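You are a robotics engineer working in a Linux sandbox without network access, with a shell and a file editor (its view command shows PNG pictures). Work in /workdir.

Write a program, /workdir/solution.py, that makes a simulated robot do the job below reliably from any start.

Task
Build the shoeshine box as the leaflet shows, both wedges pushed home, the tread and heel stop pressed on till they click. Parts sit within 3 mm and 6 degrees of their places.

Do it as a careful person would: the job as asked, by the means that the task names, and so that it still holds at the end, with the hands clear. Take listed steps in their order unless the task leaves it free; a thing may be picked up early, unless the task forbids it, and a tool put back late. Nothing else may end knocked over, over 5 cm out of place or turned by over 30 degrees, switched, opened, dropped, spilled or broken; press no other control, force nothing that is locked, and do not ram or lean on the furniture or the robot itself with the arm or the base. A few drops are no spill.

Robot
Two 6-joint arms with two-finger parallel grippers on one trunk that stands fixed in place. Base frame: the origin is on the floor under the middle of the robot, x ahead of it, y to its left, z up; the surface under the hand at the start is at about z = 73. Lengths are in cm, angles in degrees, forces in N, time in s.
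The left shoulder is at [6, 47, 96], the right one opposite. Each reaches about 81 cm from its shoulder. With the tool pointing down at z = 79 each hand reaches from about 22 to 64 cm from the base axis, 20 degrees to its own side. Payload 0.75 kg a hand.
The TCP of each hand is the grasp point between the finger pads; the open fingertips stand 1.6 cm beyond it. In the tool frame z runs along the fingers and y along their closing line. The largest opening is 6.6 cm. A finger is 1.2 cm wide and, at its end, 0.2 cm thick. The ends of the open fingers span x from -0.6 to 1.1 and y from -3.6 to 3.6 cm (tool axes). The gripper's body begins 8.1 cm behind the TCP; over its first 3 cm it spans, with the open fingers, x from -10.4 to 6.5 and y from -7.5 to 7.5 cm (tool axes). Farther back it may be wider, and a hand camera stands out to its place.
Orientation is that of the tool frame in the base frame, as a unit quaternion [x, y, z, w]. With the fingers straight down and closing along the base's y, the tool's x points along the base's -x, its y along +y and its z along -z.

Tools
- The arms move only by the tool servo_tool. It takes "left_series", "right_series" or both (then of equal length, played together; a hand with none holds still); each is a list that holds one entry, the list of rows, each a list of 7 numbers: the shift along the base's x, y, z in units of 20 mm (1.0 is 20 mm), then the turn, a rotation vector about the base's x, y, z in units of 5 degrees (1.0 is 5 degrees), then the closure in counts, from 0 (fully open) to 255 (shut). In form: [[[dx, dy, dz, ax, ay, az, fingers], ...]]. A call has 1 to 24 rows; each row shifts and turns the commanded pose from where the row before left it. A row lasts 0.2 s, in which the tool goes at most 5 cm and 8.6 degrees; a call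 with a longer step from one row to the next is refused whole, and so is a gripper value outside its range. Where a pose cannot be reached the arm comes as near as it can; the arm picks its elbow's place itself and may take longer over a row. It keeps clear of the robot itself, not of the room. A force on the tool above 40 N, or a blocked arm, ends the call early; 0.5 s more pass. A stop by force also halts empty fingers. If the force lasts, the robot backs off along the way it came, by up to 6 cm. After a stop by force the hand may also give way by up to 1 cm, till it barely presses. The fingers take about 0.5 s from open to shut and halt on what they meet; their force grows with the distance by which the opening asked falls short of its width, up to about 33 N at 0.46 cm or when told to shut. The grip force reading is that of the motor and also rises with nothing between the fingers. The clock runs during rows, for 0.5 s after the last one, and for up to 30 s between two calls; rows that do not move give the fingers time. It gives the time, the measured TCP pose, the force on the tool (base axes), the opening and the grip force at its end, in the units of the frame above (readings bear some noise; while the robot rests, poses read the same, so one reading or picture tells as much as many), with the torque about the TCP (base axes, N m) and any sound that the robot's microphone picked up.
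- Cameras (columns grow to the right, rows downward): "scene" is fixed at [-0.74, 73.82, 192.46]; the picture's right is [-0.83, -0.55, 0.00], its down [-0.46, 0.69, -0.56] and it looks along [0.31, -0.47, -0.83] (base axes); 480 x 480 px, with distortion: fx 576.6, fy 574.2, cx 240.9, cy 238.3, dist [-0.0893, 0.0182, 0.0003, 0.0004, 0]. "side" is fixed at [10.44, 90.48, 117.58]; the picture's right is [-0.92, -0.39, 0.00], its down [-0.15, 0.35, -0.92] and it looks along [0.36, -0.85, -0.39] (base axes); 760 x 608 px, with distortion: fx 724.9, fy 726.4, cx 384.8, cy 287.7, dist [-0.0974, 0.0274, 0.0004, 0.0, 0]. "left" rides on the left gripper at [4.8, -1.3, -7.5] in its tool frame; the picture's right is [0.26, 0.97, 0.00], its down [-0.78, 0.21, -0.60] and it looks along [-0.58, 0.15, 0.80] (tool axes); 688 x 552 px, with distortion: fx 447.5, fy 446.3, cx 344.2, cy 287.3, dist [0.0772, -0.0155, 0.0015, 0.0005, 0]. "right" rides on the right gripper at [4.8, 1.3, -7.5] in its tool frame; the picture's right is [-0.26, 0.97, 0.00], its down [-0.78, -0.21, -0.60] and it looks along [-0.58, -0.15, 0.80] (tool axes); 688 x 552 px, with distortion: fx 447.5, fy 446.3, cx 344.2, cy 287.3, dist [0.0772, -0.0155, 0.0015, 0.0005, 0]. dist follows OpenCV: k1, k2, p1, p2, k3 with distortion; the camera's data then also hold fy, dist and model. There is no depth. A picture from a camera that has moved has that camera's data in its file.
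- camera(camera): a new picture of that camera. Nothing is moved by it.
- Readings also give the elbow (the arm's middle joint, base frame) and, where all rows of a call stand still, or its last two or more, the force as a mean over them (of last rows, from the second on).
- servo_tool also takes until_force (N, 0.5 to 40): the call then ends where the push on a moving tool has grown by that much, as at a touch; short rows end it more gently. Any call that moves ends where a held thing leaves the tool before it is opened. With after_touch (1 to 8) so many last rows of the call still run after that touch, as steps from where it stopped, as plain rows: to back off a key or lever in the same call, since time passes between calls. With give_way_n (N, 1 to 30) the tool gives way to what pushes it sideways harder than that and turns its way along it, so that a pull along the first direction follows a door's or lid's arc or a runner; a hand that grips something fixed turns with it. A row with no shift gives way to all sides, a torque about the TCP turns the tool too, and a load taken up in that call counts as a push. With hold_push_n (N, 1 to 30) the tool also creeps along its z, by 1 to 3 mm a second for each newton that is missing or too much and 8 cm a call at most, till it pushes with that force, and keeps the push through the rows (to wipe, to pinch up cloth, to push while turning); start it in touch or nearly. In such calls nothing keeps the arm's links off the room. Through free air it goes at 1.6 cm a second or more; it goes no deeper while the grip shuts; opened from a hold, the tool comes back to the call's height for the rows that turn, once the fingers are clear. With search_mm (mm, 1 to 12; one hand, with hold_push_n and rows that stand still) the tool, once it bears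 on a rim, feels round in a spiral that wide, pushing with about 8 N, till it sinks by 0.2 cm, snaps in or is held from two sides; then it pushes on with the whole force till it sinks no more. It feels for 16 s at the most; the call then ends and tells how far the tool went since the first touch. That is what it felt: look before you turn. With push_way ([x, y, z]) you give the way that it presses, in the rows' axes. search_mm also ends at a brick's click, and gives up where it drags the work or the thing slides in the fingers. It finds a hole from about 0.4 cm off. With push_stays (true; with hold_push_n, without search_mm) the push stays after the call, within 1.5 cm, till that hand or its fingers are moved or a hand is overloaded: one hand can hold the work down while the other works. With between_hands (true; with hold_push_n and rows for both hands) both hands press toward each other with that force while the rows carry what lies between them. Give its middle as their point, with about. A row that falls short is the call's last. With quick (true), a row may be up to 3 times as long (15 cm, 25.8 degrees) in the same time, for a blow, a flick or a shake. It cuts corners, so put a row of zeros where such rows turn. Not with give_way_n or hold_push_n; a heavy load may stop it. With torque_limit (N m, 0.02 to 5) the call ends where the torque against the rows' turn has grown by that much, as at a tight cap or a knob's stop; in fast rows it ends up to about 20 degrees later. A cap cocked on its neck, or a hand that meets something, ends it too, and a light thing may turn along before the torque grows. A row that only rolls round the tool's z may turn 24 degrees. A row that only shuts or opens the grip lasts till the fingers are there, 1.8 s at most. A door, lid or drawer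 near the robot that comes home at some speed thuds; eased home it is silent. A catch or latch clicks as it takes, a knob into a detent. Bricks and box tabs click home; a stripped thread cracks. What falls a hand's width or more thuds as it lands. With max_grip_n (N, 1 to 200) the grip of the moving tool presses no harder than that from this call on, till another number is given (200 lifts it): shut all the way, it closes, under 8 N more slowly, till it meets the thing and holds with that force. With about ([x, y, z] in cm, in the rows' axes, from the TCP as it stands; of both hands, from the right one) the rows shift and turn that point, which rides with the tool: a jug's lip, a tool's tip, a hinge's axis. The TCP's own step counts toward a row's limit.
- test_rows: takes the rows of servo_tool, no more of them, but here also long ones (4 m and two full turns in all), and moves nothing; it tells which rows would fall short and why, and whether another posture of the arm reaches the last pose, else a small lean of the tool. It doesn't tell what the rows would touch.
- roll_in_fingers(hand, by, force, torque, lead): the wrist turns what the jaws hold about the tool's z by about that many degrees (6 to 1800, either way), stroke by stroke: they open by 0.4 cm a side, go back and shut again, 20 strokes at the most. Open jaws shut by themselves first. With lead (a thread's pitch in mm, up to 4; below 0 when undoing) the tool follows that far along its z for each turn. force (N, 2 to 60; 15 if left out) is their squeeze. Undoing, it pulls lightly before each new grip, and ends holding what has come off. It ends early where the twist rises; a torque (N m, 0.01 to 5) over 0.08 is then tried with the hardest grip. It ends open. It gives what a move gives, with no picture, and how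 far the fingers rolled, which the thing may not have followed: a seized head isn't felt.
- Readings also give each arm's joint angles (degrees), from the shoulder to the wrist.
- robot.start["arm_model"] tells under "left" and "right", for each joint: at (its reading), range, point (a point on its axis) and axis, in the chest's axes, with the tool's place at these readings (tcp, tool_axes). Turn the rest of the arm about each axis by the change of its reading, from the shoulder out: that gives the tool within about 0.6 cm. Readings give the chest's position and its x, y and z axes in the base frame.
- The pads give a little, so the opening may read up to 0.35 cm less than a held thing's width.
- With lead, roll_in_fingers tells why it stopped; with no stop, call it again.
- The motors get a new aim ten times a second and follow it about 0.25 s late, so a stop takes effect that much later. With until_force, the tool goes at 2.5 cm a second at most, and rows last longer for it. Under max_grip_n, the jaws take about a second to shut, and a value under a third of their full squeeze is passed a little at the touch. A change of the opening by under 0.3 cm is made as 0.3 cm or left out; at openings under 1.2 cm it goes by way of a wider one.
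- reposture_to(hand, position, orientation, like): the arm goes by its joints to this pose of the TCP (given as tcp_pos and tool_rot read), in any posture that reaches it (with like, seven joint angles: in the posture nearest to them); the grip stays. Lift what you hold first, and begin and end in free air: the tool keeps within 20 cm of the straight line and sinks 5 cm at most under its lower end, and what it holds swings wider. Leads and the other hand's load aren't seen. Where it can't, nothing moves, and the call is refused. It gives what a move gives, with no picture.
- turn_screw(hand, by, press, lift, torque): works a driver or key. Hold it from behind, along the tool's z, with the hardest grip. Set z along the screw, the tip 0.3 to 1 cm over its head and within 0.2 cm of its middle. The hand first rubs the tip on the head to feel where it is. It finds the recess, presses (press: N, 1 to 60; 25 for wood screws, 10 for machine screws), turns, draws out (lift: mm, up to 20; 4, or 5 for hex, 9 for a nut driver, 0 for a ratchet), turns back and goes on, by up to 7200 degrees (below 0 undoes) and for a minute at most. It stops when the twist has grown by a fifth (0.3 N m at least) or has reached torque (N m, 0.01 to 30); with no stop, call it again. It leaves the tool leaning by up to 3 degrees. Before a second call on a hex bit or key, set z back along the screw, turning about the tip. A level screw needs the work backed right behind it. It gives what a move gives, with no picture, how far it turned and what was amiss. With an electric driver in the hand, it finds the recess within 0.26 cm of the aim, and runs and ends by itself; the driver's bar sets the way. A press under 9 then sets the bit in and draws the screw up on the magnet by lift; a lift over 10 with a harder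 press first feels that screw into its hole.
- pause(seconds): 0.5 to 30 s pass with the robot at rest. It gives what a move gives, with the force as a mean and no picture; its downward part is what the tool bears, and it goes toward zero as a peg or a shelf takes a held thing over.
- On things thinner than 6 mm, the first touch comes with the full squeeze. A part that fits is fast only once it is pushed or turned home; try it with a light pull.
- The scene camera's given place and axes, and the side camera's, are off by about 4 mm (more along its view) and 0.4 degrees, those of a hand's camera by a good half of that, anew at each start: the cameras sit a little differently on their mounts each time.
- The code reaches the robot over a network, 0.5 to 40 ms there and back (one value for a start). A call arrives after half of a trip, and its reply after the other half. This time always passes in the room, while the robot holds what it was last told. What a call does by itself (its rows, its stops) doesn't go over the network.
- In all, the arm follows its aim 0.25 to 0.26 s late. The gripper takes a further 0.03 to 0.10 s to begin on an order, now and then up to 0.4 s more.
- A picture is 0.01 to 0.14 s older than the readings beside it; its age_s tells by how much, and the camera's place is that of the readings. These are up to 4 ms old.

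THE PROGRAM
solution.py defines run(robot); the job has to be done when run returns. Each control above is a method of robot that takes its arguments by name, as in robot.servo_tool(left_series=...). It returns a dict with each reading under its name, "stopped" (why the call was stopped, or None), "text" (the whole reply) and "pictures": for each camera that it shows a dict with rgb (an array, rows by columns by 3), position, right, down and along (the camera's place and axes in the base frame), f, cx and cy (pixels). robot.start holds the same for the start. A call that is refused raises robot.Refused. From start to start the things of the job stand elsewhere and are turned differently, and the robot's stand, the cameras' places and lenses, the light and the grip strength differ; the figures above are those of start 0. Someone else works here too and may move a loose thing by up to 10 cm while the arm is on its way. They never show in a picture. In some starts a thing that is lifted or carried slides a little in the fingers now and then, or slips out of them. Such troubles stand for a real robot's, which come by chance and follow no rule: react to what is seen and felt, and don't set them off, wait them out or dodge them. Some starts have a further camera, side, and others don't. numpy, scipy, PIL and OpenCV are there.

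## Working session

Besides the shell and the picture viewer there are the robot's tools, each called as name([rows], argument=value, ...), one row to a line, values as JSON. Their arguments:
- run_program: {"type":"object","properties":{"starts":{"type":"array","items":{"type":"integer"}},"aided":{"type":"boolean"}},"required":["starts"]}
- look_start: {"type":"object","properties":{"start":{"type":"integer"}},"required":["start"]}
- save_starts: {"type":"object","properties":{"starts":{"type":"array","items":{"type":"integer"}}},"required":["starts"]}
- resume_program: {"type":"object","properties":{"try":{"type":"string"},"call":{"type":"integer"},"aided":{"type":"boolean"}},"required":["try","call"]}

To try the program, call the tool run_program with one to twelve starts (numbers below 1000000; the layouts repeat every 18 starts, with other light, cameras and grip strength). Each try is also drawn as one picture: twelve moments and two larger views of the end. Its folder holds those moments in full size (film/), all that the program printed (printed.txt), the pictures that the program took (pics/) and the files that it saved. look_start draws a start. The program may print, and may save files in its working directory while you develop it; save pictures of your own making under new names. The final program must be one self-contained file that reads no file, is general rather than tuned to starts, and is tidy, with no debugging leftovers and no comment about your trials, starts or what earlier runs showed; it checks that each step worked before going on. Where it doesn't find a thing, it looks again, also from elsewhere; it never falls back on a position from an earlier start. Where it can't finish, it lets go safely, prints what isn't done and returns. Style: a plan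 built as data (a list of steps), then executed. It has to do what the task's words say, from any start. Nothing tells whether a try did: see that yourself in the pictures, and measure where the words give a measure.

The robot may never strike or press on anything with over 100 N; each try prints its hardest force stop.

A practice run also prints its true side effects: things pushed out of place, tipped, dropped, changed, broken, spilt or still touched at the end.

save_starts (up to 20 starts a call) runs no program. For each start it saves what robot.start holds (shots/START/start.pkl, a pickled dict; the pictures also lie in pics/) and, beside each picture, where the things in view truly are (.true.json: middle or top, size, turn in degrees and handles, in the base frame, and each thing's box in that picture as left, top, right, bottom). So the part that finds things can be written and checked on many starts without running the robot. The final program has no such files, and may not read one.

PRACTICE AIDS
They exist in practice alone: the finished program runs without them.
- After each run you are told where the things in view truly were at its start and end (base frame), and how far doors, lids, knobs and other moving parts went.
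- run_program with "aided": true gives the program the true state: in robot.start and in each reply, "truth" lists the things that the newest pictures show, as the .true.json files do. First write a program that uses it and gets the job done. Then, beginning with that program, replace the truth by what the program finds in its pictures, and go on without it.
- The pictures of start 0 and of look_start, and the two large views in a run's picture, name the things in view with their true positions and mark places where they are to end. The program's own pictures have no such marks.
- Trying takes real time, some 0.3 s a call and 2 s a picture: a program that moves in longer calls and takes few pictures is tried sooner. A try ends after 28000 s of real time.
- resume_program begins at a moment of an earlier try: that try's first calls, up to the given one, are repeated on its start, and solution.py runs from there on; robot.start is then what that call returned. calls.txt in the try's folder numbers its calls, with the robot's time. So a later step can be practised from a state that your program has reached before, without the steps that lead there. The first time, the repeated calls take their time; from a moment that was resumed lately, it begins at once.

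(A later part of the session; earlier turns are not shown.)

```bash
cd /workdir; cat src/00_geometry.py src/10_parts.py src/15_body.py
```

```text
"""Builds the shoeshine box of the leaflet with two arms and their hand cameras.

Lengths are in cm and angles in degrees, poses are 4 x 4 matrices in the base frame.
"""
import copy
import itertools
from contextlib import suppress
from dataclasses import dataclass, field, replace
from functools import cached_property

import cv2
import numpy as np
from scipy.ndimage import distance_transform_edt
from scipy.optimize import least_squares
from scipy.spatial import ConvexHull, cKDTree
from scipy.spatial.transform import Rotation

# ---------------------------------------------------------------- geometry

X, Y, Z = np.eye(3)
TABLE = 73.0


class Trouble(Exception):
    """A step did not come out as it should."""


def unit(v):
    v = np.asarray(v, float)
    return v / np.maximum(np.linalg.norm(v, axis=-1, keepdims=True), 1e-12)


def turn(axis, angle):
    """Rotation matrices about one axis, for any array of angles."""
    a = np.radians(np.asarray(angle, float))[..., None, None]
    k = np.cross(np.eye(3), axis)
    return np.eye(3) + np.sin(a) * k + (1 - np.cos(a)) * (k @ k)


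def spin(vector):
    return turn(unit(vector), np.linalg.norm(vector))


def spin_of(rotation):
    return Rotation.from_matrix(rotation).as_rotvec(degrees=True)


def frame(rotation=np.eye(3), place=(0, 0, 0)):
    rotation, place = np.asarray(rotation, float), np.asarray(place, float)
    pose = np.zeros(np.broadcast_shapes(rotation.shape[:-2], place.shape[:-1]) + (4, 4))
    pose[..., :3, :3], pose[..., :3, 3], pose[..., 3, 3] = rotation, place, 1
    return pose


def at(x=0.0, y=0.0, z=0.0, yaw=0.0):
    return frame(turn(Z, yaw), np.stack(np.broadcast_arrays(x, y, z), -1))


def inverse(pose):
    back = np.swapaxes(pose[..., :3, :3], -1, -2)
    return frame(back, -(back @ pose[..., :3, 3:])[..., 0])


def carry(pose, points):
    return np.asarray(points, float) @ np.swapaxes(pose[..., :3, :3], -1, -2) + (
        pose[:3, 3] if pose.ndim == 2 else pose[..., None, :3, 3])


def shifted(pose, shift):
    return frame(place=shift) @ pose


def nudged(pose, twist):
    """The pose after a shift (first three) and a turn about its own origin (last three), in base axes."""
    return frame(spin(twist[3:]) @ pose[:3, :3], pose[:3, 3] + twist[:3])


def twist_to(start, end):
    return np.r_[end[:3, 3] - start[:3, 3], spin_of(end[:3, :3] @ start[:3, :3].T)]


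def apart(start, end):
    twist = twist_to(start, end)
    return np.linalg.norm(twist[:3]), np.linalg.norm(twist[3:])


def between(start, end, step=1.0, angle=3.0):
    """Poses along the straight way from start (left out) to end."""
    twist, (far, turned) = twist_to(start, end), apart(start, end)
    count = int(max(far / step, turned / angle)) + 1
    return np.array([nudged(start, twist * k / count) for k in range(1, count + 1)])


def heading(pose):
    return np.degrees(np.arctan2(pose[1, 0], pose[0, 0]))


def wrapped(angle, period=360):
    return (angle + period / 2) % period - period / 2


# ---------------------------------------------------------------- kinematics

SIDES = {"left": -1, "right": 1}
UPPER_ARM, FOREARM, HAND, CRANK = 30.585, 30.0, 19.972, 11.228
FLANGE = turn(Y, 90)
FAULTS = np.array([1.5, 0.6, 0.6, 3.5, 2.5, 3.5, 0.1, 0.2, 0.15, 0.25, 0.4, 0.15, 0.15, 0.15, 0.2, 0.2, 0.2])


class Linkage:
    """An arm's kinematics, from joint readings to true poses.

    Its fault holds what the readings do not show, each in units of its usual size (FAULTS): the offsets
    of the six joints, shift and tilt of the arm's base, and shift and turn of its camera.
    """

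    def __init__(self, side, fault=np.zeros(len(FAULTS))):
        self.side, self.sign, self.fault = side, SIDES[side], fault
        self.offsets, shift, tilt, lens_shift, lens_turn = np.split(fault * FAULTS, [6, 9, 11, 14])
        self.base = frame(spin([*tilt, 0]), shift + (6, -47 * self.sign, 96))
        self.shoulder, self.lens = self.base[:3, 3], frame(spin(lens_turn), lens_shift)

    def chain(self, q):
        """Tool pose, and a point on and the direction of each joint's axis."""
        s, q = self.sign, q + self.offsets
        waist = self.base[:3, :3] @ turn(Z, s * q[..., 0])
        elbow = self.shoulder + (waist @ turn(Y, q[..., 1] + CRANK))[..., 2] * UPPER_ARM
        fore = waist @ turn(Y, q[..., 1] + q[..., 2] - 90)
        wrist = elbow + fore[..., 0] * FOREARM
        bent = fore @ turn(X, s * q[..., 3]) @ turn(Y, q[..., 4])
        tool = frame(bent @ turn(X, s * q[..., 5]) @ FLANGE, wrist + bent[..., 0] * HAND)
        base = np.broadcast_to(self.shoulder, elbow.shape)
        axes = [s * waist[..., 2], waist[..., 1], waist[..., 1], s * fore[..., 0], bent[..., 1], s * bent[..., 0]]
        return tool, np.stack([base, base, elbow, wrist, wrist, wrist], -2), np.stack(axes, -2)

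    def forward(self, q):
        return self.chain(q)[0]

    def solve(self, tool):
        """Joint angles for tool poses, elbow up and wrist bent down; NaN where the arm is too short."""
        s, tool = self.sign, inverse(self.base) @ tool
        wrist = tool[..., :3, 3] - HAND * tool[..., :3, 2]
        cosine = ((wrist ** 2).sum(-1) - UPPER_ARM ** 2 - FOREARM ** 2) / (2 * UPPER_ARM * FOREARM)
        bend = np.arccos(np.where(np.abs(cosine) <= 1, cosine, np.nan))
        lean = (np.arctan2(np.hypot(wrist[..., 0], wrist[..., 1]), wrist[..., 2])
                - np.arctan2(FOREARM * np.sin(bend), UPPER_ARM + FOREARM * cosine))
        swing = np.arctan2(wrist[..., 1], wrist[..., 0])
        fore = turn(Z, np.degrees(swing)) @ turn(Y, np.degrees(lean + bend) - 90)
        m = np.swapaxes(fore, -1, -2) @ tool[..., :3, :3] @ FLANGE.T
        angles = [s * swing, lean, bend, s * np.arctan2(m[..., 1, 0], -m[..., 2, 0]),
                  np.arccos(np.clip(m[..., 0, 0], -1, 1)), s * np.arctan2(m[..., 0, 1], m[..., 0, 2])]
        return np.degrees(np.stack(angles, -1)) + [0, -CRANK, CRANK, 0, 0, 0] - self.offsets

    def twists(self, q, point):
        """How a point that rides with the tool shifts and turns for one degree of each joint (6 x 6)."""
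        _, pivots, axes = self.chain(q)
        return np.vstack([np.radians(np.cross(axes, point - pivots)).T, axes.T])

    def levers(self, q, camera):
        """How the camera, which has this pose, shifts and turns with each unit of the fault."""
        eye, tilts = camera[:3, 3], np.array([X, Y])
        tilting = np.c_[np.radians(np.cross(tilts, eye - self.shoulder)), tilts].T
        return np.c_[self.twists(q, eye), np.eye(6, 3), tilting, np.kron(np.eye(2), camera[:3, :3])] * FAULTS


# ---------------------------------------------------------------- the kit

UPRIGHT = frame(turn(X, 90))
GRAIN, HALO = 0.1, 4.0


class Prism:
    """Outlines (the first with the solid inside, the others holes) drawn out along z, with an optional round edge."""

    def __init__(self, loops, low, high, pose=frame(), radius=0.0, spacing=0.35, sharp=(True, True)):
        loops = [np.asarray(loop, float) for loop in loops]
        turning = [cv2.contourArea(loop.astype(np.float32), True) > 0 for loop in loops]
        self.loops = [loop if (k == 0) == turning[k] else loop[::-1] for k, loop in enumerate(loops)]
        self.low, self.high, self.pose, self.radius, self.spacing, self.sharp = low, high, pose, radius, spacing, sharp
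        self.starts = np.vstack(self.loops)
        self.ends = np.vstack([np.roll(loop, -1, 0) for loop in self.loops])
        self.box = np.array([np.r_[loops[0].min(0), low], np.r_[loops[0].max(0), high]])
        self.corner = self.box[0, :2] - HALO
        solid = np.zeros(((np.ptp(self.box, axis=0)[1::-1] + 2 * HALO) / GRAIN).astype(int), np.uint8)
        cv2.fillPoly(solid, [np.round((loop - self.corner) / GRAIN * 16).astype(np.int32) for loop in loops], 1, shift=4)
        outside, inside = (cv2.distanceTransform(m, cv2.DIST_L2, 5) for m in (1 - solid, solid))
        self.field = (outside - np.maximum(inside - 1, 0)) * GRAIN

    def edges(self):
        """Rows of point, direction, the two faces' normals, length, radius, and whether the edge is sharp."""
        rows = []

        def add(start, end, first, second, sharp):
            length = np.linalg.norm(end - start)
            count = max(1, round(length / self.spacing))
            rows.extend(np.r_[start + (end - start) * (k + 0.5) / count, unit(end - start), first, second,
                              length / count, self.radius, sharp and not self.radius] for k in range(count))

        for loop in self.loops:
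            steps = np.roll(loop, -1, 0) - loop
            normals = unit(np.c_[steps[:, 1], -steps[:, 0], np.zeros(len(loop))])
            for point, step, normal, before in zip(loop, steps, normals, np.roll(normals, 1, 0)):
                add(np.r_[point, self.high], np.r_[point + step, self.high], normal, Z, self.sharp[1])
                add(np.r_[point, self.low], np.r_[point + step, self.low], normal, -Z, self.sharp[0])
                add(np.r_[point, self.low], np.r_[point, self.high], normal, before, normal @ before < 0.8)
        rows = np.array(rows)
        rows[:, :12] = (rows[:, :12].reshape(-1, 3) @ self.pose[:3, :3].T).reshape(-1, 12)
        rows[:, :3] += self.pose[:3, 3]
        return rows

    def distance(self, points):
        """Signed distance of points given in the frame of the part."""
        p = carry(inverse(self.pose), points)
        cell = np.round((p[:, :2] - self.corner) / GRAIN).astype(int)
        kept = np.clip(cell, 0, np.array(self.field.shape[::-1]) - 1)
        flat = self.field[kept[:, 1], kept[:, 0]] + np.abs(cell - kept).max(1) * GRAIN
        tall = np.maximum(self.low - p[:, 2], p[:, 2] - self.high)
        outside = np.hypot(np.maximum(flat, 0), np.maximum(tall, 0))
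        return outside + np.minimum(np.maximum(flat, tall), 0) - self.radius

    def hides(self, eye, points):
        """Which of the points the prism hides from the eye, all in the frame of the part."""
        back = inverse(self.pose)
        eye = carry(back, eye)
        rays = carry(back, points) - eye + 1e-9
        walls = np.sort((self.box[None] - eye) / rays[:, None], 1)
        enter, leave = np.maximum(walls[:, 0].max(1), 0), np.minimum(walls[:, 1].min(1), 1)
        hidden = enter < leave
        ray = rays[hidden, :2]
        a, b = self.starts - eye[:2], self.ends - eye[:2]
        side_a, side_b = (ray[:, :1] * c[:, 1] - ray[:, 1:] * c[:, 0] for c in (a, b))
        crossing = (side_a > 0) != (side_b > 0)
        where = (a[:, 0] * b[:, 1] - a[:, 1] * b[:, 0]) / np.where(crossing, side_b - side_a, 1)
        before = (crossing & (where < enter[hidden, None] + 1e-9)).sum(1)
        within = (crossing & (where < leave[hidden, None])).sum(1) - before
        hidden[hidden] = (before % 2 == 1) | (within > 0)
        return hidden


def oblong(length, width, x=0.0, y=0.0):
    return np.array([(1, -1), (1, 1), (-1, 1), (-1, -1)]) * (length / 2, width / 2) + (x, y)


def disc(diameter, x=0.0, y=0.0, sides=16):
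    a = np.arange(sides) * 2 * np.pi / sides
    return np.c_[np.cos(a), np.sin(a)] * diameter / (1 + np.cos(np.pi / sides)) + (x, y)


def mirrored(half, axis=0):
    half = np.array(half, float)
    return np.vstack([half, half[::-1] * ((-1, 1), (1, -1))[axis]])


def notch(x, width, mouth, depth, lead=0.15):
    """A notch in an outline that runs toward +x along its lower edge, or toward -x along its upper edge."""
    s = np.sign(depth)
    w, c = s * width / 2, s * lead
    return [(x - w - c, mouth), (x - w, mouth + c), (x - w, mouth + depth),
            (x + w, mouth + depth), (x + w, mouth + c), (x + w + c, mouth)]


def board(half, thickness, holes=()):
    return [Prism([mirrored(half), *holes], -thickness / 2, thickness / 2, UPRIGHT)]


def peg(diameter, low, high, x=0.0):
    return Prism([disc(diameter - 0.2, x)], low + 0.1, high - 0.1, radius=0.1, spacing=0.15)


class Kind:
    """A sort of thing: its shape as it sits in the box, its colour, the rolls about its x with which it
    can lie, and the turns that leave it the same: about its z, and over about its x."""

    def __init__(self, name, prisms, colour=None, rolls=(0,), turns=(0, 180), over=(0,), count=1):
        self.name, self.prisms, self.colour, self.count = name, prisms, colour, count
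        self.rests = [turn(X, roll) for roll in rolls]
        self.edges = np.vstack([prism.edges() for prism in prisms])
        points = self.edges[:, :3] + unit(self.edges[:, 6:9] + self.edges[:, 9:12]) * self.edges[:, 13:14]
        self.skin = points[np.unique(np.round(points / 0.6), axis=0, return_index=True)[1]]
        self.hull = points[ConvexHull(points).vertices]
        self.middle, self.half = (points.min(0) + points.max(0)) / 2, np.ptp(points, axis=0) / 2
        self.reach = np.linalg.norm(points - self.middle, axis=1).max()
        centre = frame(place=self.middle)
        self.twins = np.array([centre @ frame(turn(X, b) @ turn(Z, a)) @ inverse(centre) for b in over for a in turns])

    def distance(self, points):
        return np.min([prism.distance(points) for prism in self.prisms], 0)

    def resting(self, rotation, height=TABLE):
        """The pose with this turn in which it lies at a height, its middle over the origin."""
        place = -rotation @ self.middle
        return frame(rotation, (place[0], place[1], height - (self.hull @ rotation[2]).min()))


SOLE = [(-9.2, 0.95), (-8.9, 1.55), (-8.5, 2.0), (-8, 2.3), (-7, 2.53), (-6, 2.6), (-5, 2.6), (-4, 2.53), (-3, 2.35),
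        (-2, 2.1), (-1, 2.0), (0, 2.05), (1, 2.2), (2, 2.45), (3, 2.7), (4, 2.85), (5, 2.9), (6, 2.8), (7, 2.5),
        (8, 1.95), (9.2, 0.9)]
TREAD_END = [(1.9, -2.2), (2.5, -2.04), (2.94, -1.6), (3.1, -1.0), (3.1, 1.0), (2.94, 1.6), (2.5, 2.04), (1.9, 2.2)]

FLOOR = Kind("floor", [Prism([oblong(28, 16), oblong(1.32, 7.15, 11.5), oblong(1.32, 7.15, -11.5)], 0, 1.7)], "brown")
END = Kind("end board", board(
    [(3.35, -1.2), (3.5, -1.05), (3.5, 0), (8, 0), (8, 6.85), *notch(6.2, 1.0, 6.85, -3.5, 0.2), (4.75, 6.85),
     (2.75, 13.4), (1.5, 13.4), (1.5, 17.4), (1.2, 17.7)], 1.2, [oblong(1.1, 1.3, 0, 15.4)]), "tan", (0, 90), count=2)
SIDE = Kind("side board", board(
    [*notch(11.5, 1.32, 0, 3.5), (14, 0), (14, 7), *notch(3.8, 1.0, 7, -3.5)], 0.9), "red", (0, 90, 180), count=2)
DIVIDER = Kind("divider", board([*notch(6.2, 1.0, 0, 3.5), (8, 0), (8, 7)], 0.9), "tan", (0, 90, 180), count=2)
BRIDGE = Kind("bridge", [Prism(
    [mirrored([(15.7, -2.75), (16.5, -1.95), (16.5, 1.95), (15.7, 2.75)]), oblong(1.4, 3.15, 11.5),
     oblong(1.4, 3.15, -11.5), disc(1.32, 5), disc(1.32, -5)], 0, 1.4)], "brown", (0, 90), over=(0, 180))
WEDGE = Kind("wedge", [Prism(
    [[(-2.8, 0), (2.8, 0), (2.8, 0.6), (2.65, 0.77), (-2.8, 1.55)]], -0.5, 0.5, UPRIGHT, spacing=0.15)],
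    "red", (0, 90, -90, 180), (0,), count=2)
PILLAR = Kind("pillar", [
    peg(1.2, -1.1, 4.5), Prism([disc(2.48, sides=24)], 0.8, 2.6, spacing=0.2, sharp=(False, False)),
    Prism([disc(3.0, sides=32)], 0, 0.5, sharp=(True, False)), Prism([disc(3.0, sides=32)], 2.9, 3.4, sharp=(False, True))],
    "tan", (0, 90), range(0, 360, 15), (0, 180), 2)
FOOTREST = Kind("footrest", [Prism(
    [mirrored(SOLE, 1), disc(1.27, 5), disc(1.27, -5), disc(0.55, 2.8), disc(0.55, 7.2),
     disc(0.55, -7.6, 1.3), disc(0.55, -7.6, -1.3)], 0, 1.2)], "grey", turns=(0,), over=(0, 180))
TREAD = Kind("tread", [Prism([mirrored(TREAD_END)], 0, 0.7, spacing=0.2),
                       peg(0.5, -0.8, 0.2, 2.2), peg(0.5, -0.8, 0.2, -2.2)], "black", (0, 180))
HEEL = Kind("heel stop", [Prism([oblong(3.6, 1.0)], 0.2, 1.2, radius=0.2, spacing=0.15),
                          peg(0.5, -0.8, 0.2, 1.3), peg(0.5, -0.8, 0.2, -1.3)], "brass", (90, 180, 0))
RACK = Kind("rack", [Prism([oblong(16, 31)], 0, 3.2)])
TRAY = Kind("fittings board", [Prism([oblong(20, 17), disc(1.32, -6, 5.5), disc(1.32, 2, 5.5)], 0, 1.4),
                               Prism([oblong(2.7, 2.7, -4.5, -4)], 1.4, 2.4), Prism([oblong(1.9, 1.6, 5.5, -4)], 1.4, 2.4)],
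            "grey", turns=(0,))
PLATFORM = Kind("platform", [Prism([oblong(14, 120, 11.2)], 78.3, 83.3, spacing=20)])


@dataclass(eq=False)
class Thing:
    kind: Kind
    pose: np.ndarray
    seat: np.ndarray = None
    home: bool = False

    @property
    def middle(self):
        return carry(self.pose, self.kind.middle)

    def distance(self, points):
        return self.kind.distance(carry(inverse(self.pose), points))

    @property
    def skin(self):
        return carry(self.pose, self.kind.skin)


def stocked_rack():
    """The rack with the six boards that stand in it at first."""
    boards = zip((SIDE, SIDE, DIVIDER, DIVIDER, END, END), np.arange(-2.5, 3) * 5.4)
    return [Thing(kind, at(0, y, 0.8) @ kind.resting(np.eye(3))) for kind, y in boards] + [Thing(RACK, at(z=TABLE))]


# ---------------------------------------------------------------- the robot's own shape

TIP = 1.7
FINGER_LEVELS = np.array([(TIP, -0.35, 0.8, 0.0, 0.2), (-3.9, -2.35, 2.8, 0.5, 2.7),
                          (-4.6, -2.5, 2.95, 0.6, 2.9), (-7.0, -1.7, 2.1, 1.0, 2.9)])


def finger_points(heights, grown=0.0):
    """Corners of one finger's cross sections, with y counted outward from its pad."""
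    rows = [[np.interp(-z, -FINGER_LEVELS[:, 0], column) for column in FINGER_LEVELS.T] for z in heights]
    return np.array([(x, y, z + grown) for z, x0, x1, y0, y1 in rows
                     for x in (x0 - grown, (x0 + x1) / 2, x1 + grown) for y in (y0 - grown / 2, y1 + grown)])


FINGER_SKIN = finger_points([TIP, 1.1, 0.5, -0.2, -1.0, -1.9, -2.9, -3.9, -4.6, -5.8])
FINGER_SHADE = np.unique(ConvexHull(finger_points(FINGER_LEVELS[:, 0], 0.2)).equations.round(4), axis=0)
HAND_BALLS = np.array(
    [(x, y, -8.65, 1.2) for x in (-2.0, -0.5, 1.0) for y in np.linspace(-6.4, 6.4, 9)]
    + [(3.6, 1.3, -8.5, 1.1), (5.5, 1.3, -8.0, 1.5), (-0.6, 0, -11.6, 3.0), (-0.3, 0, -15.5, 3.4), (0, 0, -20, 3.8),
       (-4.5, 0, -12.2, 2.0), (-7.6, 0, -12.2, 2.9), (-9.6, 0, -11.2, 2.9)])


def hand_balls(side, opening):
    """Balls (x, y, z, radius) in the tool frame that stand for the fingers and the hand."""
    finger = np.c_[FINGER_SKIN, np.zeros(len(FINGER_SKIN))] + np.multiply.outer(opening, [(0, 0.5, 0, 0)])
    hand = np.broadcast_to(HAND_BALLS * (1, SIDES[side], 1, 1) + (0, 0, 0, 0.3), np.shape(opening) + HAND_BALLS.shape)
    return np.concatenate([finger, finger * (1, -1, 1, 1), hand], -2)


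def link_balls(linkage, q):
    """Balls (x, y, z, radius) in the base frame that stand for the upper arm and the forearm."""
    pivots = linkage.chain(q)[1]
    steps = np.linspace(0.15, 1, 6)[:, None]
    spans = [pivots[..., k, None, :] * (1 - steps) + pivots[..., k + 1, None, :] * steps for k in (1, 2)]
    centres = np.concatenate(spans, -2)
    return np.concatenate([centres, np.full(centres.shape[:-1] + (1,), 4.0)], -1)


class Posture:
    """An arm as it truly stands."""

    def __init__(self, linkage, q, opening):
        self.linkage, self.q, self.opening, self.tool = linkage, q, opening, linkage.forward(q)

    def balls(self):
        hand = HAND_BALLS * (1, self.linkage.sign, 1, 1)
        return np.vstack([np.c_[carry(self.tool, hand[:, :3]), hand[:, 3]], link_balls(self.linkage, self.q)])

    def hides(self, eye, points, own):
        hidden = np.zeros(len(points), bool)
        back = inverse(self.tool)
        for s in (1, -1):
            start, ends = (carry(back, p) * (1, s, 1) - Y * self.opening / 2 for p in (eye, points))
            here, there = (p @ FINGER_SHADE[:, :3].T + FINGER_SHADE[:, 3] for p in (start, ends))
            outer = here > 0
            with np.errstate(divide="ignore", invalid="ignore"):
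                enter = np.where(there[:, outer] < 0, here[outer] / (here - there)[:, outer], 2).max(1)
                leave = np.where(there[:, ~outer] > 0, here[~outer] / (here - there)[:, ~outer], 1).min(1)
            hidden |= enter < leave
        if not own:
            balls, rays = self.balls(), points - eye
            length = np.linalg.norm(rays, axis=1, keepdims=True)
            along = rays / length @ (balls[:, :3] - eye).T
            off = ((balls[:, :3] - eye) ** 2).sum(1) - along ** 2
            hidden |= ((off < (balls[:, 3] + 0.4) ** 2) & (along > 0) & (along < length)).any(1)
        return hidden
```

```bash
cd /workdir; cat src/20_vision.py src/30_motion.py
```

```text
# ---------------------------------------------------------------- pictures

VIEW_SPREAD = np.array([0.03] * 3 + [0.08] * 3)
STAND = Thing(PLATFORM, frame())


class View:
    """One picture of a hand camera, with the joint readings and openings of both arms."""

    def __init__(self, side, picture, readings, calibration):
        self.side, self.readings, self.rgb = side, readings, picture["rgb"]
        self.matrix = np.array([[picture["f"], 0, picture["cx"]], [0, picture["fy"], picture["cy"]], [0, 0, 1]])
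        self.dist = np.array(picture["dist"], float)
        axes = Rotation.from_matrix(np.c_[picture["right"], picture["down"], picture["along"]]).as_matrix()
        self.mount = inverse(Linkage(side).forward(readings[side][0])) @ frame(axes, picture["position"])
        self.drift = {}
        self.calibrate(calibration)

    def imagined(self, readings, calibration):
        """The view that this camera would have at other readings."""
        view = copy.copy(self)
        view.readings, view.drift = readings, {}
        view.calibrate(calibration)
        return view

    def calibrate(self, calibration):
        self.arms = {side: Posture(calibration[side], *reading) for side, reading in self.readings.items()}
        self.pose = self.arms[self.side].tool @ self.mount @ calibration[self.side].lens

    @property
    def eye(self):
        return self.pose[:3, 3]

    def levers(self):
        """How the camera shifts and turns with the faults of both arms."""
        arm = self.arms[self.side]
        return np.hstack([arm.linkage.levers(arm.q, self.pose) * (side == self.side) for side in SIDES])

    def project(self, points):
        """Pixels, and whether they lie in the picture."""
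        p = carry(inverse(self.pose), points)
        x, y = (np.clip(p[..., k] / np.maximum(p[..., 2], 0.1), -1.3, 1.3) for k in (0, 1))
        k1, k2, p1, p2, k3 = self.dist
        r = x * x + y * y
        gain = 1 + r * (k1 + r * (k2 + r * k3))
        u = self.matrix[0, 0] * (x * gain + 2 * p1 * x * y + p2 * (r + 2 * x * x)) + self.matrix[0, 2]
        v = self.matrix[1, 1] * (y * gain + p1 * (r + 2 * y * y) + 2 * p2 * x * y) + self.matrix[1, 2]
        rows, columns = self.rgb.shape[:2]
        return np.stack([u, v], -1), (p[..., 2] > 2) & (u > 3) & (u < columns - 4) & (v > 3) & (v < rows - 4)

    def rays(self, pixels):
        flat = cv2.undistortPoints(np.array(pixels, float)[:, None], self.matrix, self.dist)[:, 0]
        return np.c_[flat, np.ones(len(flat))]

    def shows(self, points, things=()):
        """Which points are in the picture and hidden neither by the robot nor by the things."""
        shown = self.project(points)[1]
        for side, arm in self.arms.items():
            shown[shown] = ~arm.hides(self.eye, points[shown], side == self.side)
        for thing in [STAND, *things]:
            rays, centre = points[shown] - self.eye, thing.middle - self.eye
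            near = shown.copy()
            near[shown] = np.linalg.norm(np.cross(unit(rays), centre), axis=1) < thing.kind.reach
            back = inverse(thing.pose)
            for prism in thing.kind.prisms if near.any() else ():
                shown[near] &= ~prism.hides(carry(back, self.eye), carry(back, points[near]))
        return shown

    @cached_property
    def open_pixels(self):
        """A mask of the picture that leaves out the robot."""
        rows, columns = self.rgb.shape[:2]
        grid = np.stack(np.meshgrid(np.arange(4, columns, 8), np.arange(4, rows, 8)), -1)
        points = carry(self.pose, self.rays(grid.reshape(-1, 2)) * 200)
        hidden = STAND.kind.prisms[0].hides(self.eye, points)
        for side, arm in self.arms.items():
            hidden |= arm.hides(self.eye, points, side == self.side)
        hidden = cv2.dilate(hidden.reshape(grid.shape[:2]).astype(np.uint8), np.ones((3, 3)))
        return cv2.resize(1 - hidden, (columns, rows), interpolation=cv2.INTER_NEAREST)


def sample(image, pixels):
    pixels = np.asarray(pixels, np.float32)
    flat = pixels.reshape(-1, pixels.shape[-2], 2)
    values = cv2.remap(image, flat, None, cv2.INTER_LINEAR, borderMode=cv2.BORDER_REPLICATE)
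    return values.reshape(pixels.shape[:-1] + image.shape[2:])


def linkages(faults):
    return {side: Linkage(side, fault) for side, fault in zip(SIDES, np.reshape(faults, (2, -1)))}


def matched_spots(views):
    """Rows of two views' numbers and their rays to a spot that both show."""
    finder, spots = cv2.SIFT_create(1200, contrastThreshold=0.008, edgeThreshold=8), []
    for view in views:
        grey = cv2.GaussianBlur(cv2.cvtColor(view.rgb, cv2.COLOR_RGB2GRAY), (0, 0), 0.8)
        keys, marks = finder.detectAndCompute(grey, view.open_pixels)
        rays = view.rays([np.array(key.pt) - 0.25 for key in keys])
        ways = rays @ view.pose[:3, :3].T
        ground = view.eye + ways * ((TABLE - view.eye[2]) / np.minimum(ways[:, 2:], -0.05))
        spots.append((rays, np.sqrt(marks / marks.sum(1, keepdims=True)), ground))
    pairs = []
    for i, j in itertools.combinations(range(len(views)), 2):
        (rays_i, marks_i, ground_i), (rays_j, marks_j, ground_j) = spots[i], spots[j]
        if np.linalg.norm(np.median(ground_i, 0) - np.median(ground_j, 0)) > 40:
            continue
        alike = marks_i @ marks_j.T
        own, best = np.arange(len(alike)), alike.argmax(1)
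        first, mutual = alike[own, best], alike.argmax(0)[best] == own
        alike[own, best] = 0
        good = mutual & (1 - first < 0.6 * (1 - alike.max(1))) & (np.linalg.norm(ground_i - ground_j[best], axis=1) < 18)
        pairs += [np.r_[i, j, rays_i[k], rays_j[best[k]]] for k in own[good][np.argsort(-first[good])][:60]]
    if len(pairs) < 100:
        raise Trouble("the pictures have too little in common")
    return np.array(pairs)


def meetings(poses, pairs):
    """Where the rays of matched spots meet, by what angle they miss each other, and the sine of their angle."""
    first, second = pairs[:, :2].T.astype(int)
    a, b = (np.einsum("nij,nj->ni", poses[k, :3, :3], pairs[:, c:c + 3]) for k, c in ((first, 2), (second, 5)))
    base = poses[second, :3, 3] - poses[first, :3, 3]
    across_a, across_b, normal = np.cross(base, b), np.cross(base, a), np.cross(a, b)
    points = poses[first, :3, 3] + a * ((across_a * normal).sum(1) / (normal ** 2).sum(1))[:, None]
    miss = (a * across_a).sum(1) / np.sqrt((across_a ** 2 + across_b ** 2).sum(1))
    return points, miss, np.linalg.norm(np.cross(unit(a), unit(b)), axis=1)


def calibrate_by_texture(views, pairs):
    """The linkages of both arms that make the rays to matched spots meet."""
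    left = np.array([view.side == "left" for view in views])[:, None, None]
    q, mounts = np.array([view.readings[view.side][0] for view in views]), np.array([view.mount for view in views])

    def misses(faults, scale):
        poses = np.where(left, *(linkage.forward(q) @ mounts @ linkage.lens for linkage in linkages(faults).values()))
        miss = views[0].matrix[0, 0] * meetings(poses, pairs)[1]
        return np.r_[0.5 * np.sign(miss) * np.sqrt(np.log1p((miss / scale) ** 2)), faults]

    faults = np.zeros(2 * len(FAULTS))
    for scale in (12, 3, 1):
        faults = least_squares(misses, faults, args=(scale,), max_nfev=8).x
    return linkages(faults)


# ---------------------------------------------------------------- fitting shapes to edges

PEAKS = 4


def spread(pose=frame(), shift=(0.1, 0.1, 0.1), tilt=(0.5, 0.5, 0.5)):
    """A matrix that maps six unit errors to a twist, with the given sizes along the axes of a pose."""
    return np.kron(np.eye(2), pose[:3, :3]) * np.r_[shift, tilt]


def lying(shift, yaw, lift=0.05, tilt=0.2):
    return spread(frame(), (shift, shift, lift), (tilt, tilt, yaw))


@dataclass(eq=False)
class Group:
    """Things that are fitted as one rigid body. The fit fills in how well the pictures bear them out."""
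    things: list
    spread: np.ndarray
    pivot: np.ndarray = None
    support: float = 0.0
    seen: float = 0.0


def outline(view, thing, things, most):
    """Points of the thing's edges that the view shows, their directions, and their weights."""
    if thing in view.drift:
        then = Thing(thing.kind, view.drift[thing] @ thing.pose)
        thing, things = then, [then if other is thing else other for other in things]
    rows = thing.kind.edges
    eye = carry(inverse(thing.pose), view.eye)
    sight = unit(eye - rows[:, :3])
    facing = np.stack([(rows[:, k:k + 3] * sight).sum(1) for k in (6, 9)])
    rim = (facing[0] > 0) != (facing[1] > 0)
    kept = rim | ((rows[:, 14] > 0) & (facing.min(0) > 0.1))
    rows, sight, rim = rows[kept], sight[kept], rim[kept]
    outward, across = unit(rows[:, 6:9] + rows[:, 9:12]), np.cross(rows[:, 3:6], sight)
    across_unit = unit(across) * np.sign((across * outward).sum(1, keepdims=True))
    points = carry(thing.pose, rows[:, :3] + across_unit * rows[:, 13:14])
    pixels = rows[:, 12] * np.linalg.norm(across, axis=1) * view.matrix[0, 0] / np.linalg.norm(points - view.eye, axis=1)
    probes = points + 0.04 * outward @ thing.pose[:3, :3].T
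    shown = np.flatnonzero(view.shows(probes, things) & (probes[:, 2] > TABLE - 0.1))
    stride = len(shown) // most + 1
    shown = shown[::stride]
    weight = np.minimum(pixels[shown] * stride / 4, 1) * np.where(rim[shown], 1, 0.5)
    return points[shown], rows[shown, 3:6] @ thing.pose[:3, :3].T, weight


def edge_peaks(image, pixels, normals, width):
    """Offsets along each normal of the strongest edges that run across it, and their strengths from 0 to 1."""
    steps = np.arange(-width - 1, width + 1.1, 0.5)
    tangents = normals[:, ::-1] * (1, -1)
    line = pixels[:, None] + steps[:, None] * normals[:, None]
    left, middle, right = (sample(image, line + k * tangents[:, None]) for k in (-1.2, 0, 1.2))
    profile = (left + middle + right) / 3
    across = ((profile[:, 2:] - profile[:, :-2]) ** 2).sum(-1)
    along = ((left - right)[:, 1:-1] ** 2).sum(-1) / 2.4 ** 2
    slope = np.sqrt(across)
    before, here, after = slope[:, :-2], slope[:, 1:-1], slope[:, 2:]
    clean = np.maximum(across - 5 * along - 3, 0)[:, 1:-1] ** 0.5
    strength = np.where((here > before) & (here >= after), clean / (clean + 5), 0)
    offset = steps[2:-2] + 0.25 * (after - before) / np.maximum(2 * here - before - after, 1e-6)
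    order = np.argsort(-strength, 1)[:, :PEAKS]
    strength = np.take_along_axis(strength, order, 1)
    return np.where(strength > 0, np.take_along_axis(offset, order, 1), 99), strength


class Evidence:
    """For edge points of the groups in all views: where edges lie near them, and how the unknowns move them."""

    def __init__(self, views, groups, things, view_spreads, width, most):
        columns = 6 * (len(groups) + len(views))
        parts = []
        for v, view in enumerate(views):
            found = [(g, *outline(view, thing, things, most)) for g, group in enumerate(groups) for thing in group.things]
            owner = np.concatenate([np.full(len(f[1]), f[0]) for f in found])
            points, ways, weight = (np.concatenate([f[k] for f in found]) for k in (1, 2, 3))
            if len(points) == 0:
                continue
            pixels = view.project(points)[0]
            flow = np.stack([view.project(points + 0.01 * axis)[0] - pixels for axis in (X, Y, Z)], -1) * 100
            normals = unit(np.einsum("nij,nj->ni", flow, ways))[:, ::-1] * (1, -1)
            pull = np.einsum("ni,nij->nj", normals, flow)
            pivots = np.array([group.pivot for group in groups])[owner]
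            of_group, of_view = (np.c_[pull, np.radians(np.cross(points - p, pull))] for p in (pivots, view.eye))
            of_group = np.einsum("ni,nij->nj", of_group, np.array([group.spread for group in groups])[owner])
            image = cv2.GaussianBlur(view.rgb.astype(np.float32), (0, 0), 0.6)
            parts.append((owner, np.full(len(owner), len(groups) + v), of_group, -of_view @ view_spreads[v], weight,
                          *edge_peaks(image, pixels, normals, width)))
        if not parts:
            parts = [(np.zeros(0, int),) * 2 + (np.zeros((0, 6)),) * 2 + (np.zeros(0),) + (np.zeros((0, PEAKS)),) * 2]
        self.group, self.view, self.of_group, self.of_view, self.weight, self.offset, self.strength = (
            np.concatenate(column) for column in zip(*parts))
        self.columns = columns

    def moved(self, x):
        return (self.of_group * x[self.group]).sum(1) + (self.of_view * x[self.view]).sum(1)

    def match(self, moved, blur, rows=slice(None)):
        """For each point, the miss to the edge that suits it best, and how well that one suits."""
        miss = self.offset[rows] - moved[..., None]
        suits = self.strength[rows] / (1 + (miss / blur) ** 2) ** 2
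        best = suits.argmax(-1)[..., None]
        return np.take_along_axis(miss, best, -1)[..., 0], np.take_along_axis(suits, best, -1)[..., 0]

    def search(self, x, block, blur, random):
        """Tries many values for the six unknowns of one group or view, polishes the best and keeps the winner."""
        rows = np.flatnonzero((self.group == block) | (self.view == block))
        rows = rows[::len(rows) // 400 + 1]
        if len(rows) < 8:
            return
        lever = np.where(self.group[rows, None] == block, self.of_group[rows], self.of_view[rows]).astype(np.float32)
        rest, weight = self.moved(x)[rows] - lever @ x[block], self.weight[rows]
        loose = np.linalg.norm(lever, axis=0) > 0.7 * np.sqrt(len(rows))
        if not loose.any():
            return

        def scores(tries, width):
            return self.match(rest + tries @ lever.T, width, rows)[1] @ weight - 0.01 * weight.sum() * (tries ** 2).sum(1)

        tries = np.vstack([x[block], np.where(loose, random.normal(0, 1.1, (60 * loose.sum() ** 2, 6)), x[block])])
        tries = np.vstack([tries[:1], tries[np.argsort(-scores(tries, 2 * blur))[:12]]])
        for width in blur * np.array([2, 2, 1.5, 1.5, 1, 1]):
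            miss, suits = self.match(rest + tries @ lever.T, width, rows)
            weighted = (suits * weight / width ** 2)[..., None] * lever
            normal = np.swapaxes(weighted, 1, 2) @ lever + np.eye(6)
            tries = tries + np.linalg.solve(normal, (np.einsum("tni,tn->ti", weighted, miss) - tries)[..., None])[..., 0]
        x[block] = tries[scores(tries, blur).argmax()]

    def normal_equations(self, x, blur):
        miss, suits = self.match(self.moved(x), blur)
        weight = suits * self.weight / blur ** 2 / 2
        normal, right = np.zeros((self.columns, self.columns)), np.zeros(self.columns)
        pair = self.group * self.columns + self.view
        for key in np.unique(pair):
            rows = pair == key
            index = np.r_[6 * (key // self.columns) + np.arange(6), 6 * (key % self.columns) + np.arange(6)]
            lever = np.c_[self.of_group[rows], self.of_view[rows]]
            normal[np.ix_(index, index)] += (lever.T * weight[rows]) @ lever
            right[index] += (lever.T * weight[rows]) @ miss[rows]
        return normal, right


def fit(views, groups, things, width=12, view_spread=1.0, calibration=None, most=200):
    """Moves the groups, and a little the cameras, till the things' edges lie on edges in the pictures.

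    With a calibration, that one is refined as well.
    """
    random, count = np.random.default_rng(0), len(groups)
    view_spreads = [np.diag(VIEW_SPREAD * s) for s in np.broadcast_to(view_spread, len(views))]
    for group in groups:
        if group.pivot is None:
            group.pivot = np.mean([thing.middle for thing in group.things], 0)
    prior = np.eye(6 * (count + len(views)))
    if calibration:
        levers = np.vstack([np.zeros((6 * count, 2 * len(FAULTS)))]
                           + [np.linalg.solve(scale, view.levers() / 2) for view, scale in zip(views, view_spreads)])
        prior = np.linalg.inv(prior + levers @ levers.T)
    total = np.zeros((count + len(views), 6))
    for reach, blurs in ((width, (2.5, 2, 1.5, 1.2, 1)), (4, (1.2, 1, 0.8, 0.8, 0.8))):
        evidence = Evidence(views, groups, things, view_spreads, reach, most)
        x = np.zeros_like(total)
        for block in [*range(len(x)), *range(count)] if reach > 4 else ():
            evidence.search(x, block, 1.2, random)
        for blur in blurs:
            normal, right = evidence.normal_equations(x, blur)
            x += np.linalg.solve(normal + prior, right - prior @ (total + x).ravel()).reshape(-1, 6)
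        total += x
        for group, step in zip(groups, x):
            twist = group.spread @ step
            motion = nudged(frame(place=group.pivot), twist) @ frame(place=-group.pivot)
            group.pivot = group.pivot + twist[:3]
            for thing in group.things:
                thing.pose = motion @ thing.pose
        for view, scale, step in zip(views, view_spreads, x[count:]):
            view.pose = nudged(view.pose, scale @ step)
    miss, suits = evidence.match(evidence.moved(x), 1.5)
    for g, group in enumerate(groups):
        weight = evidence.weight * (evidence.group == g)
        group.seen = weight.sum()
        group.support = weight @ np.minimum(suits * 1.5, 1) / max(group.seen, 1)
    if calibration:
        faults = np.concatenate([linkage.fault for linkage in calibration.values()])
        calibration.update(linkages(faults + levers.T @ prior @ total.ravel() / 2))


# ---------------------------------------------------------------- driving the soft arms

SAG = np.array([(0.05, -0.36, 0.04, 0, -0.05, 0), (0, 1.74, 0.85, 2.3, 1.8, 0)])
FRICTION = np.array([(0.08, 0.07, 0.31, 0.08, 0.12, 0.08), (0, 0.84, 0.14, 0, 0, 0)])
STIFFNESS = np.array([1.25, 6.8, 8.0, 1.05, 2.0, 0.5])
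WIDEST = 6.6
ROW_UNITS = np.array([2, 2, 2, 5, 5, 5])


class Arm:
    """What is known of one arm: its readings, the pose it was last told, and what it holds."""

    def __init__(self, side, calibration):
        self.side, self.calibration, self.nominal = side, calibration, Linkage(side)
        self.q = self.opening = self.aim = self.held = self.grasp = self.grip = self.squeezed = None
        self.closure, self.trim, self.adrift = 0, np.zeros(6), True

    @property
    def linkage(self):
        return self.calibration[self.side]

    @property
    def tool(self):
        return self.linkage.forward(self.q)

    @property
    def slipped(self):
        return self.opening < max(self.squeezed - 0.7, self.squeezed / 2)

    def solve(self, tool):
        return self.linkage.solve(tool)

    def read(self, reply):
        rotation = Rotation.from_quat(reply[self.side + "_tool_rot"]).as_matrix()
        self.q = self.nominal.solve(frame(rotation, reply[self.side + "_tcp_pos"]))
        joints = np.delete(reply[self.side + "_joint angles"], 2)
        if not np.abs(self.q - joints).max() < 0.3:
            self.q = joints
        self.opening = reply[self.side + "_opening"]
        if self.held:
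            self.held.pose = self.tool @ self.grasp

    def aim_for(self, q, way=0.0):
        """The pose to ask for, so that joints that are going this way (-1 to 1 each) come to read q."""
        load = -self.nominal.twists(q, carry(self.nominal.forward(q), -12 * Z))[2]
        lag = SAG[0] + SAG[1] * load - way * (FRICTION[0] + FRICTION[1] * np.abs(load)) + self.trim
        return self.nominal.forward(q - lag)

    def aim_to_push(self, tool, force):
        """The pose to ask for, so that the fingertips push with a force while the tool stands in a pose."""
        q = self.solve(tool)
        torques = np.degrees(self.linkage.twists(q, carry(tool, TIP * Z))[:3]).T @ force / 100
        return self.aim_for(q + torques / STIFFNESS, np.clip((self.solve(shifted(tool, unit(force))) - q) / 0.4, -1, 1))

    def aims_along(self, path, dwell):
        """Aims for a path of joint angles that make up for sag and friction, and then rest on its end."""
        way, aims = np.zeros(6), []
        for step, q in zip(np.diff(np.vstack([self.q, path]), axis=0), path):
            way = np.clip(way + step / 0.2, -1, 1)
            aims.append(self.aim_for(q, way))
        return aims + aims[-1:] * dwell + [self.aim_for(path[-1])]

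    def rows_to(self, aims):
        rows = []
        for aim in aims:
            for pose in between(self.aim, aim, 4.8, 8.3):
                rows.append([*(twist_to(self.aim, pose) / ROW_UNITS).tolist(), self.closure])
                self.aim = pose
        return rows


class Rig:
    """The robot's controls, with the readings kept up to date."""

    def __init__(self, robot):
        self.robot = robot
        self.calibration = {side: Linkage(side) for side in SIDES}
        self.arms = {side: Arm(side, self.calibration) for side in SIDES}
        self.reply, self.snaps = robot.start, 0
        for arm in self.arms.values():
            arm.read(robot.start)
            arm.aim = arm.aim_for(arm.q)

    def other(self, arm):
        return next(a for a in self.arms.values() if a is not arm)

    def call(self, control, **arguments):
        try:
            self.reply = getattr(self.robot, control)(**arguments)
        except self.robot.Refused as refusal:
            raise Trouble(f"{control} was refused: {refusal}") from refusal
        for arm in self.arms.values():
            arm.read(self.reply)
        self.snaps += str(self.reply.get("heard")).count("snap")
        note("  heard", self.reply["heard"]) if self.reply.get("heard") else None
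        return self.reply

    def picture(self, arm):
        picture = self.robot.camera(camera=arm.side)["pictures"][arm.side]
        return View(arm.side, picture, {a.side: (a.q, a.opening) for a in self.arms.values()}, self.calibration)

    def play(self, aims, **options):
        """Sends each arm through its aims. Returns why it was cut short, if it was."""
        series = {arm: arm.rows_to(poses) for arm, poses in aims.items()}
        count = max(map(len, series.values()))
        for arm, rows in series.items():
            rows += [[0] * 6 + [arm.closure]] * (count - len(rows))
        for first in range(0, count, 24):
            reply = self.call("servo_tool", **{f"{arm.side}_series": [rows[first:first + 24]]
                                               for arm, rows in series.items()}, **options)
            short = reply["stopped"] or next((key for key in reply if "out of reach" in key), None)
            if short:
                for arm in series:
                    arm.aim, arm.adrift = arm.nominal.forward(arm.q), True
                return short
        return None

    def anchor(self, arm):
        """Makes the pose that the arm was last told known exactly."""
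        aim = arm.aim_for(arm.q)
        self.call("reposture_to", hand=arm.side, position=aim[:3, 3].tolist(),
                  orientation=Rotation.from_matrix(aim[:3, :3]).as_quat().tolist())
        arm.aim, arm.adrift = aim, False

    def follow(self, arm, path, dwell=0):
        """Goes along a path of joint angles on which nothing should stop the arm."""
        short = self.play({arm: arm.aims_along(path, dwell)})
        if short:
            raise Trouble(f"the {arm.side} arm stopped: {short}")

    def line(self, arm, goal, step=1.0, start=None):
        """Joint angles along the straight way of the tool to a goal."""
        path = arm.solve(between(arm.tool if start is None else start, goal, step, 3 * step))
        if np.isnan(path).any():
            raise Trouble(f"the {arm.side} arm is too short")
        return path

    def slide(self, arm, goal, step=1.0):
        self.follow(arm, self.line(arm, goal, step), dwell=2)

    def settle(self, arm, goal, point=None, within=(0.1, 0.1, 0.15), step=1.0, tries=5):
        """Slides to a goal in free air, and corrects till a point that rides with the tool is where it should be."""
        local = np.zeros(3) if point is None else carry(inverse(arm.tool), point)
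        for _ in range(tries):
            self.slide(arm, goal, step)
            arm.trim += 0.45 * np.clip(arm.q - arm.solve(goal), -1, 1)
            if (np.abs(carry(arm.tool, local) - carry(goal, local)) < within).all():
                return

    def grip(self, arm, opening):
        closure = int(np.clip(round(255 * (1 - opening / WIDEST)), 0, 255))
        if closure != arm.closure:
            arm.closure = closure
            self.play({arm: [arm.aim] * 2})
```

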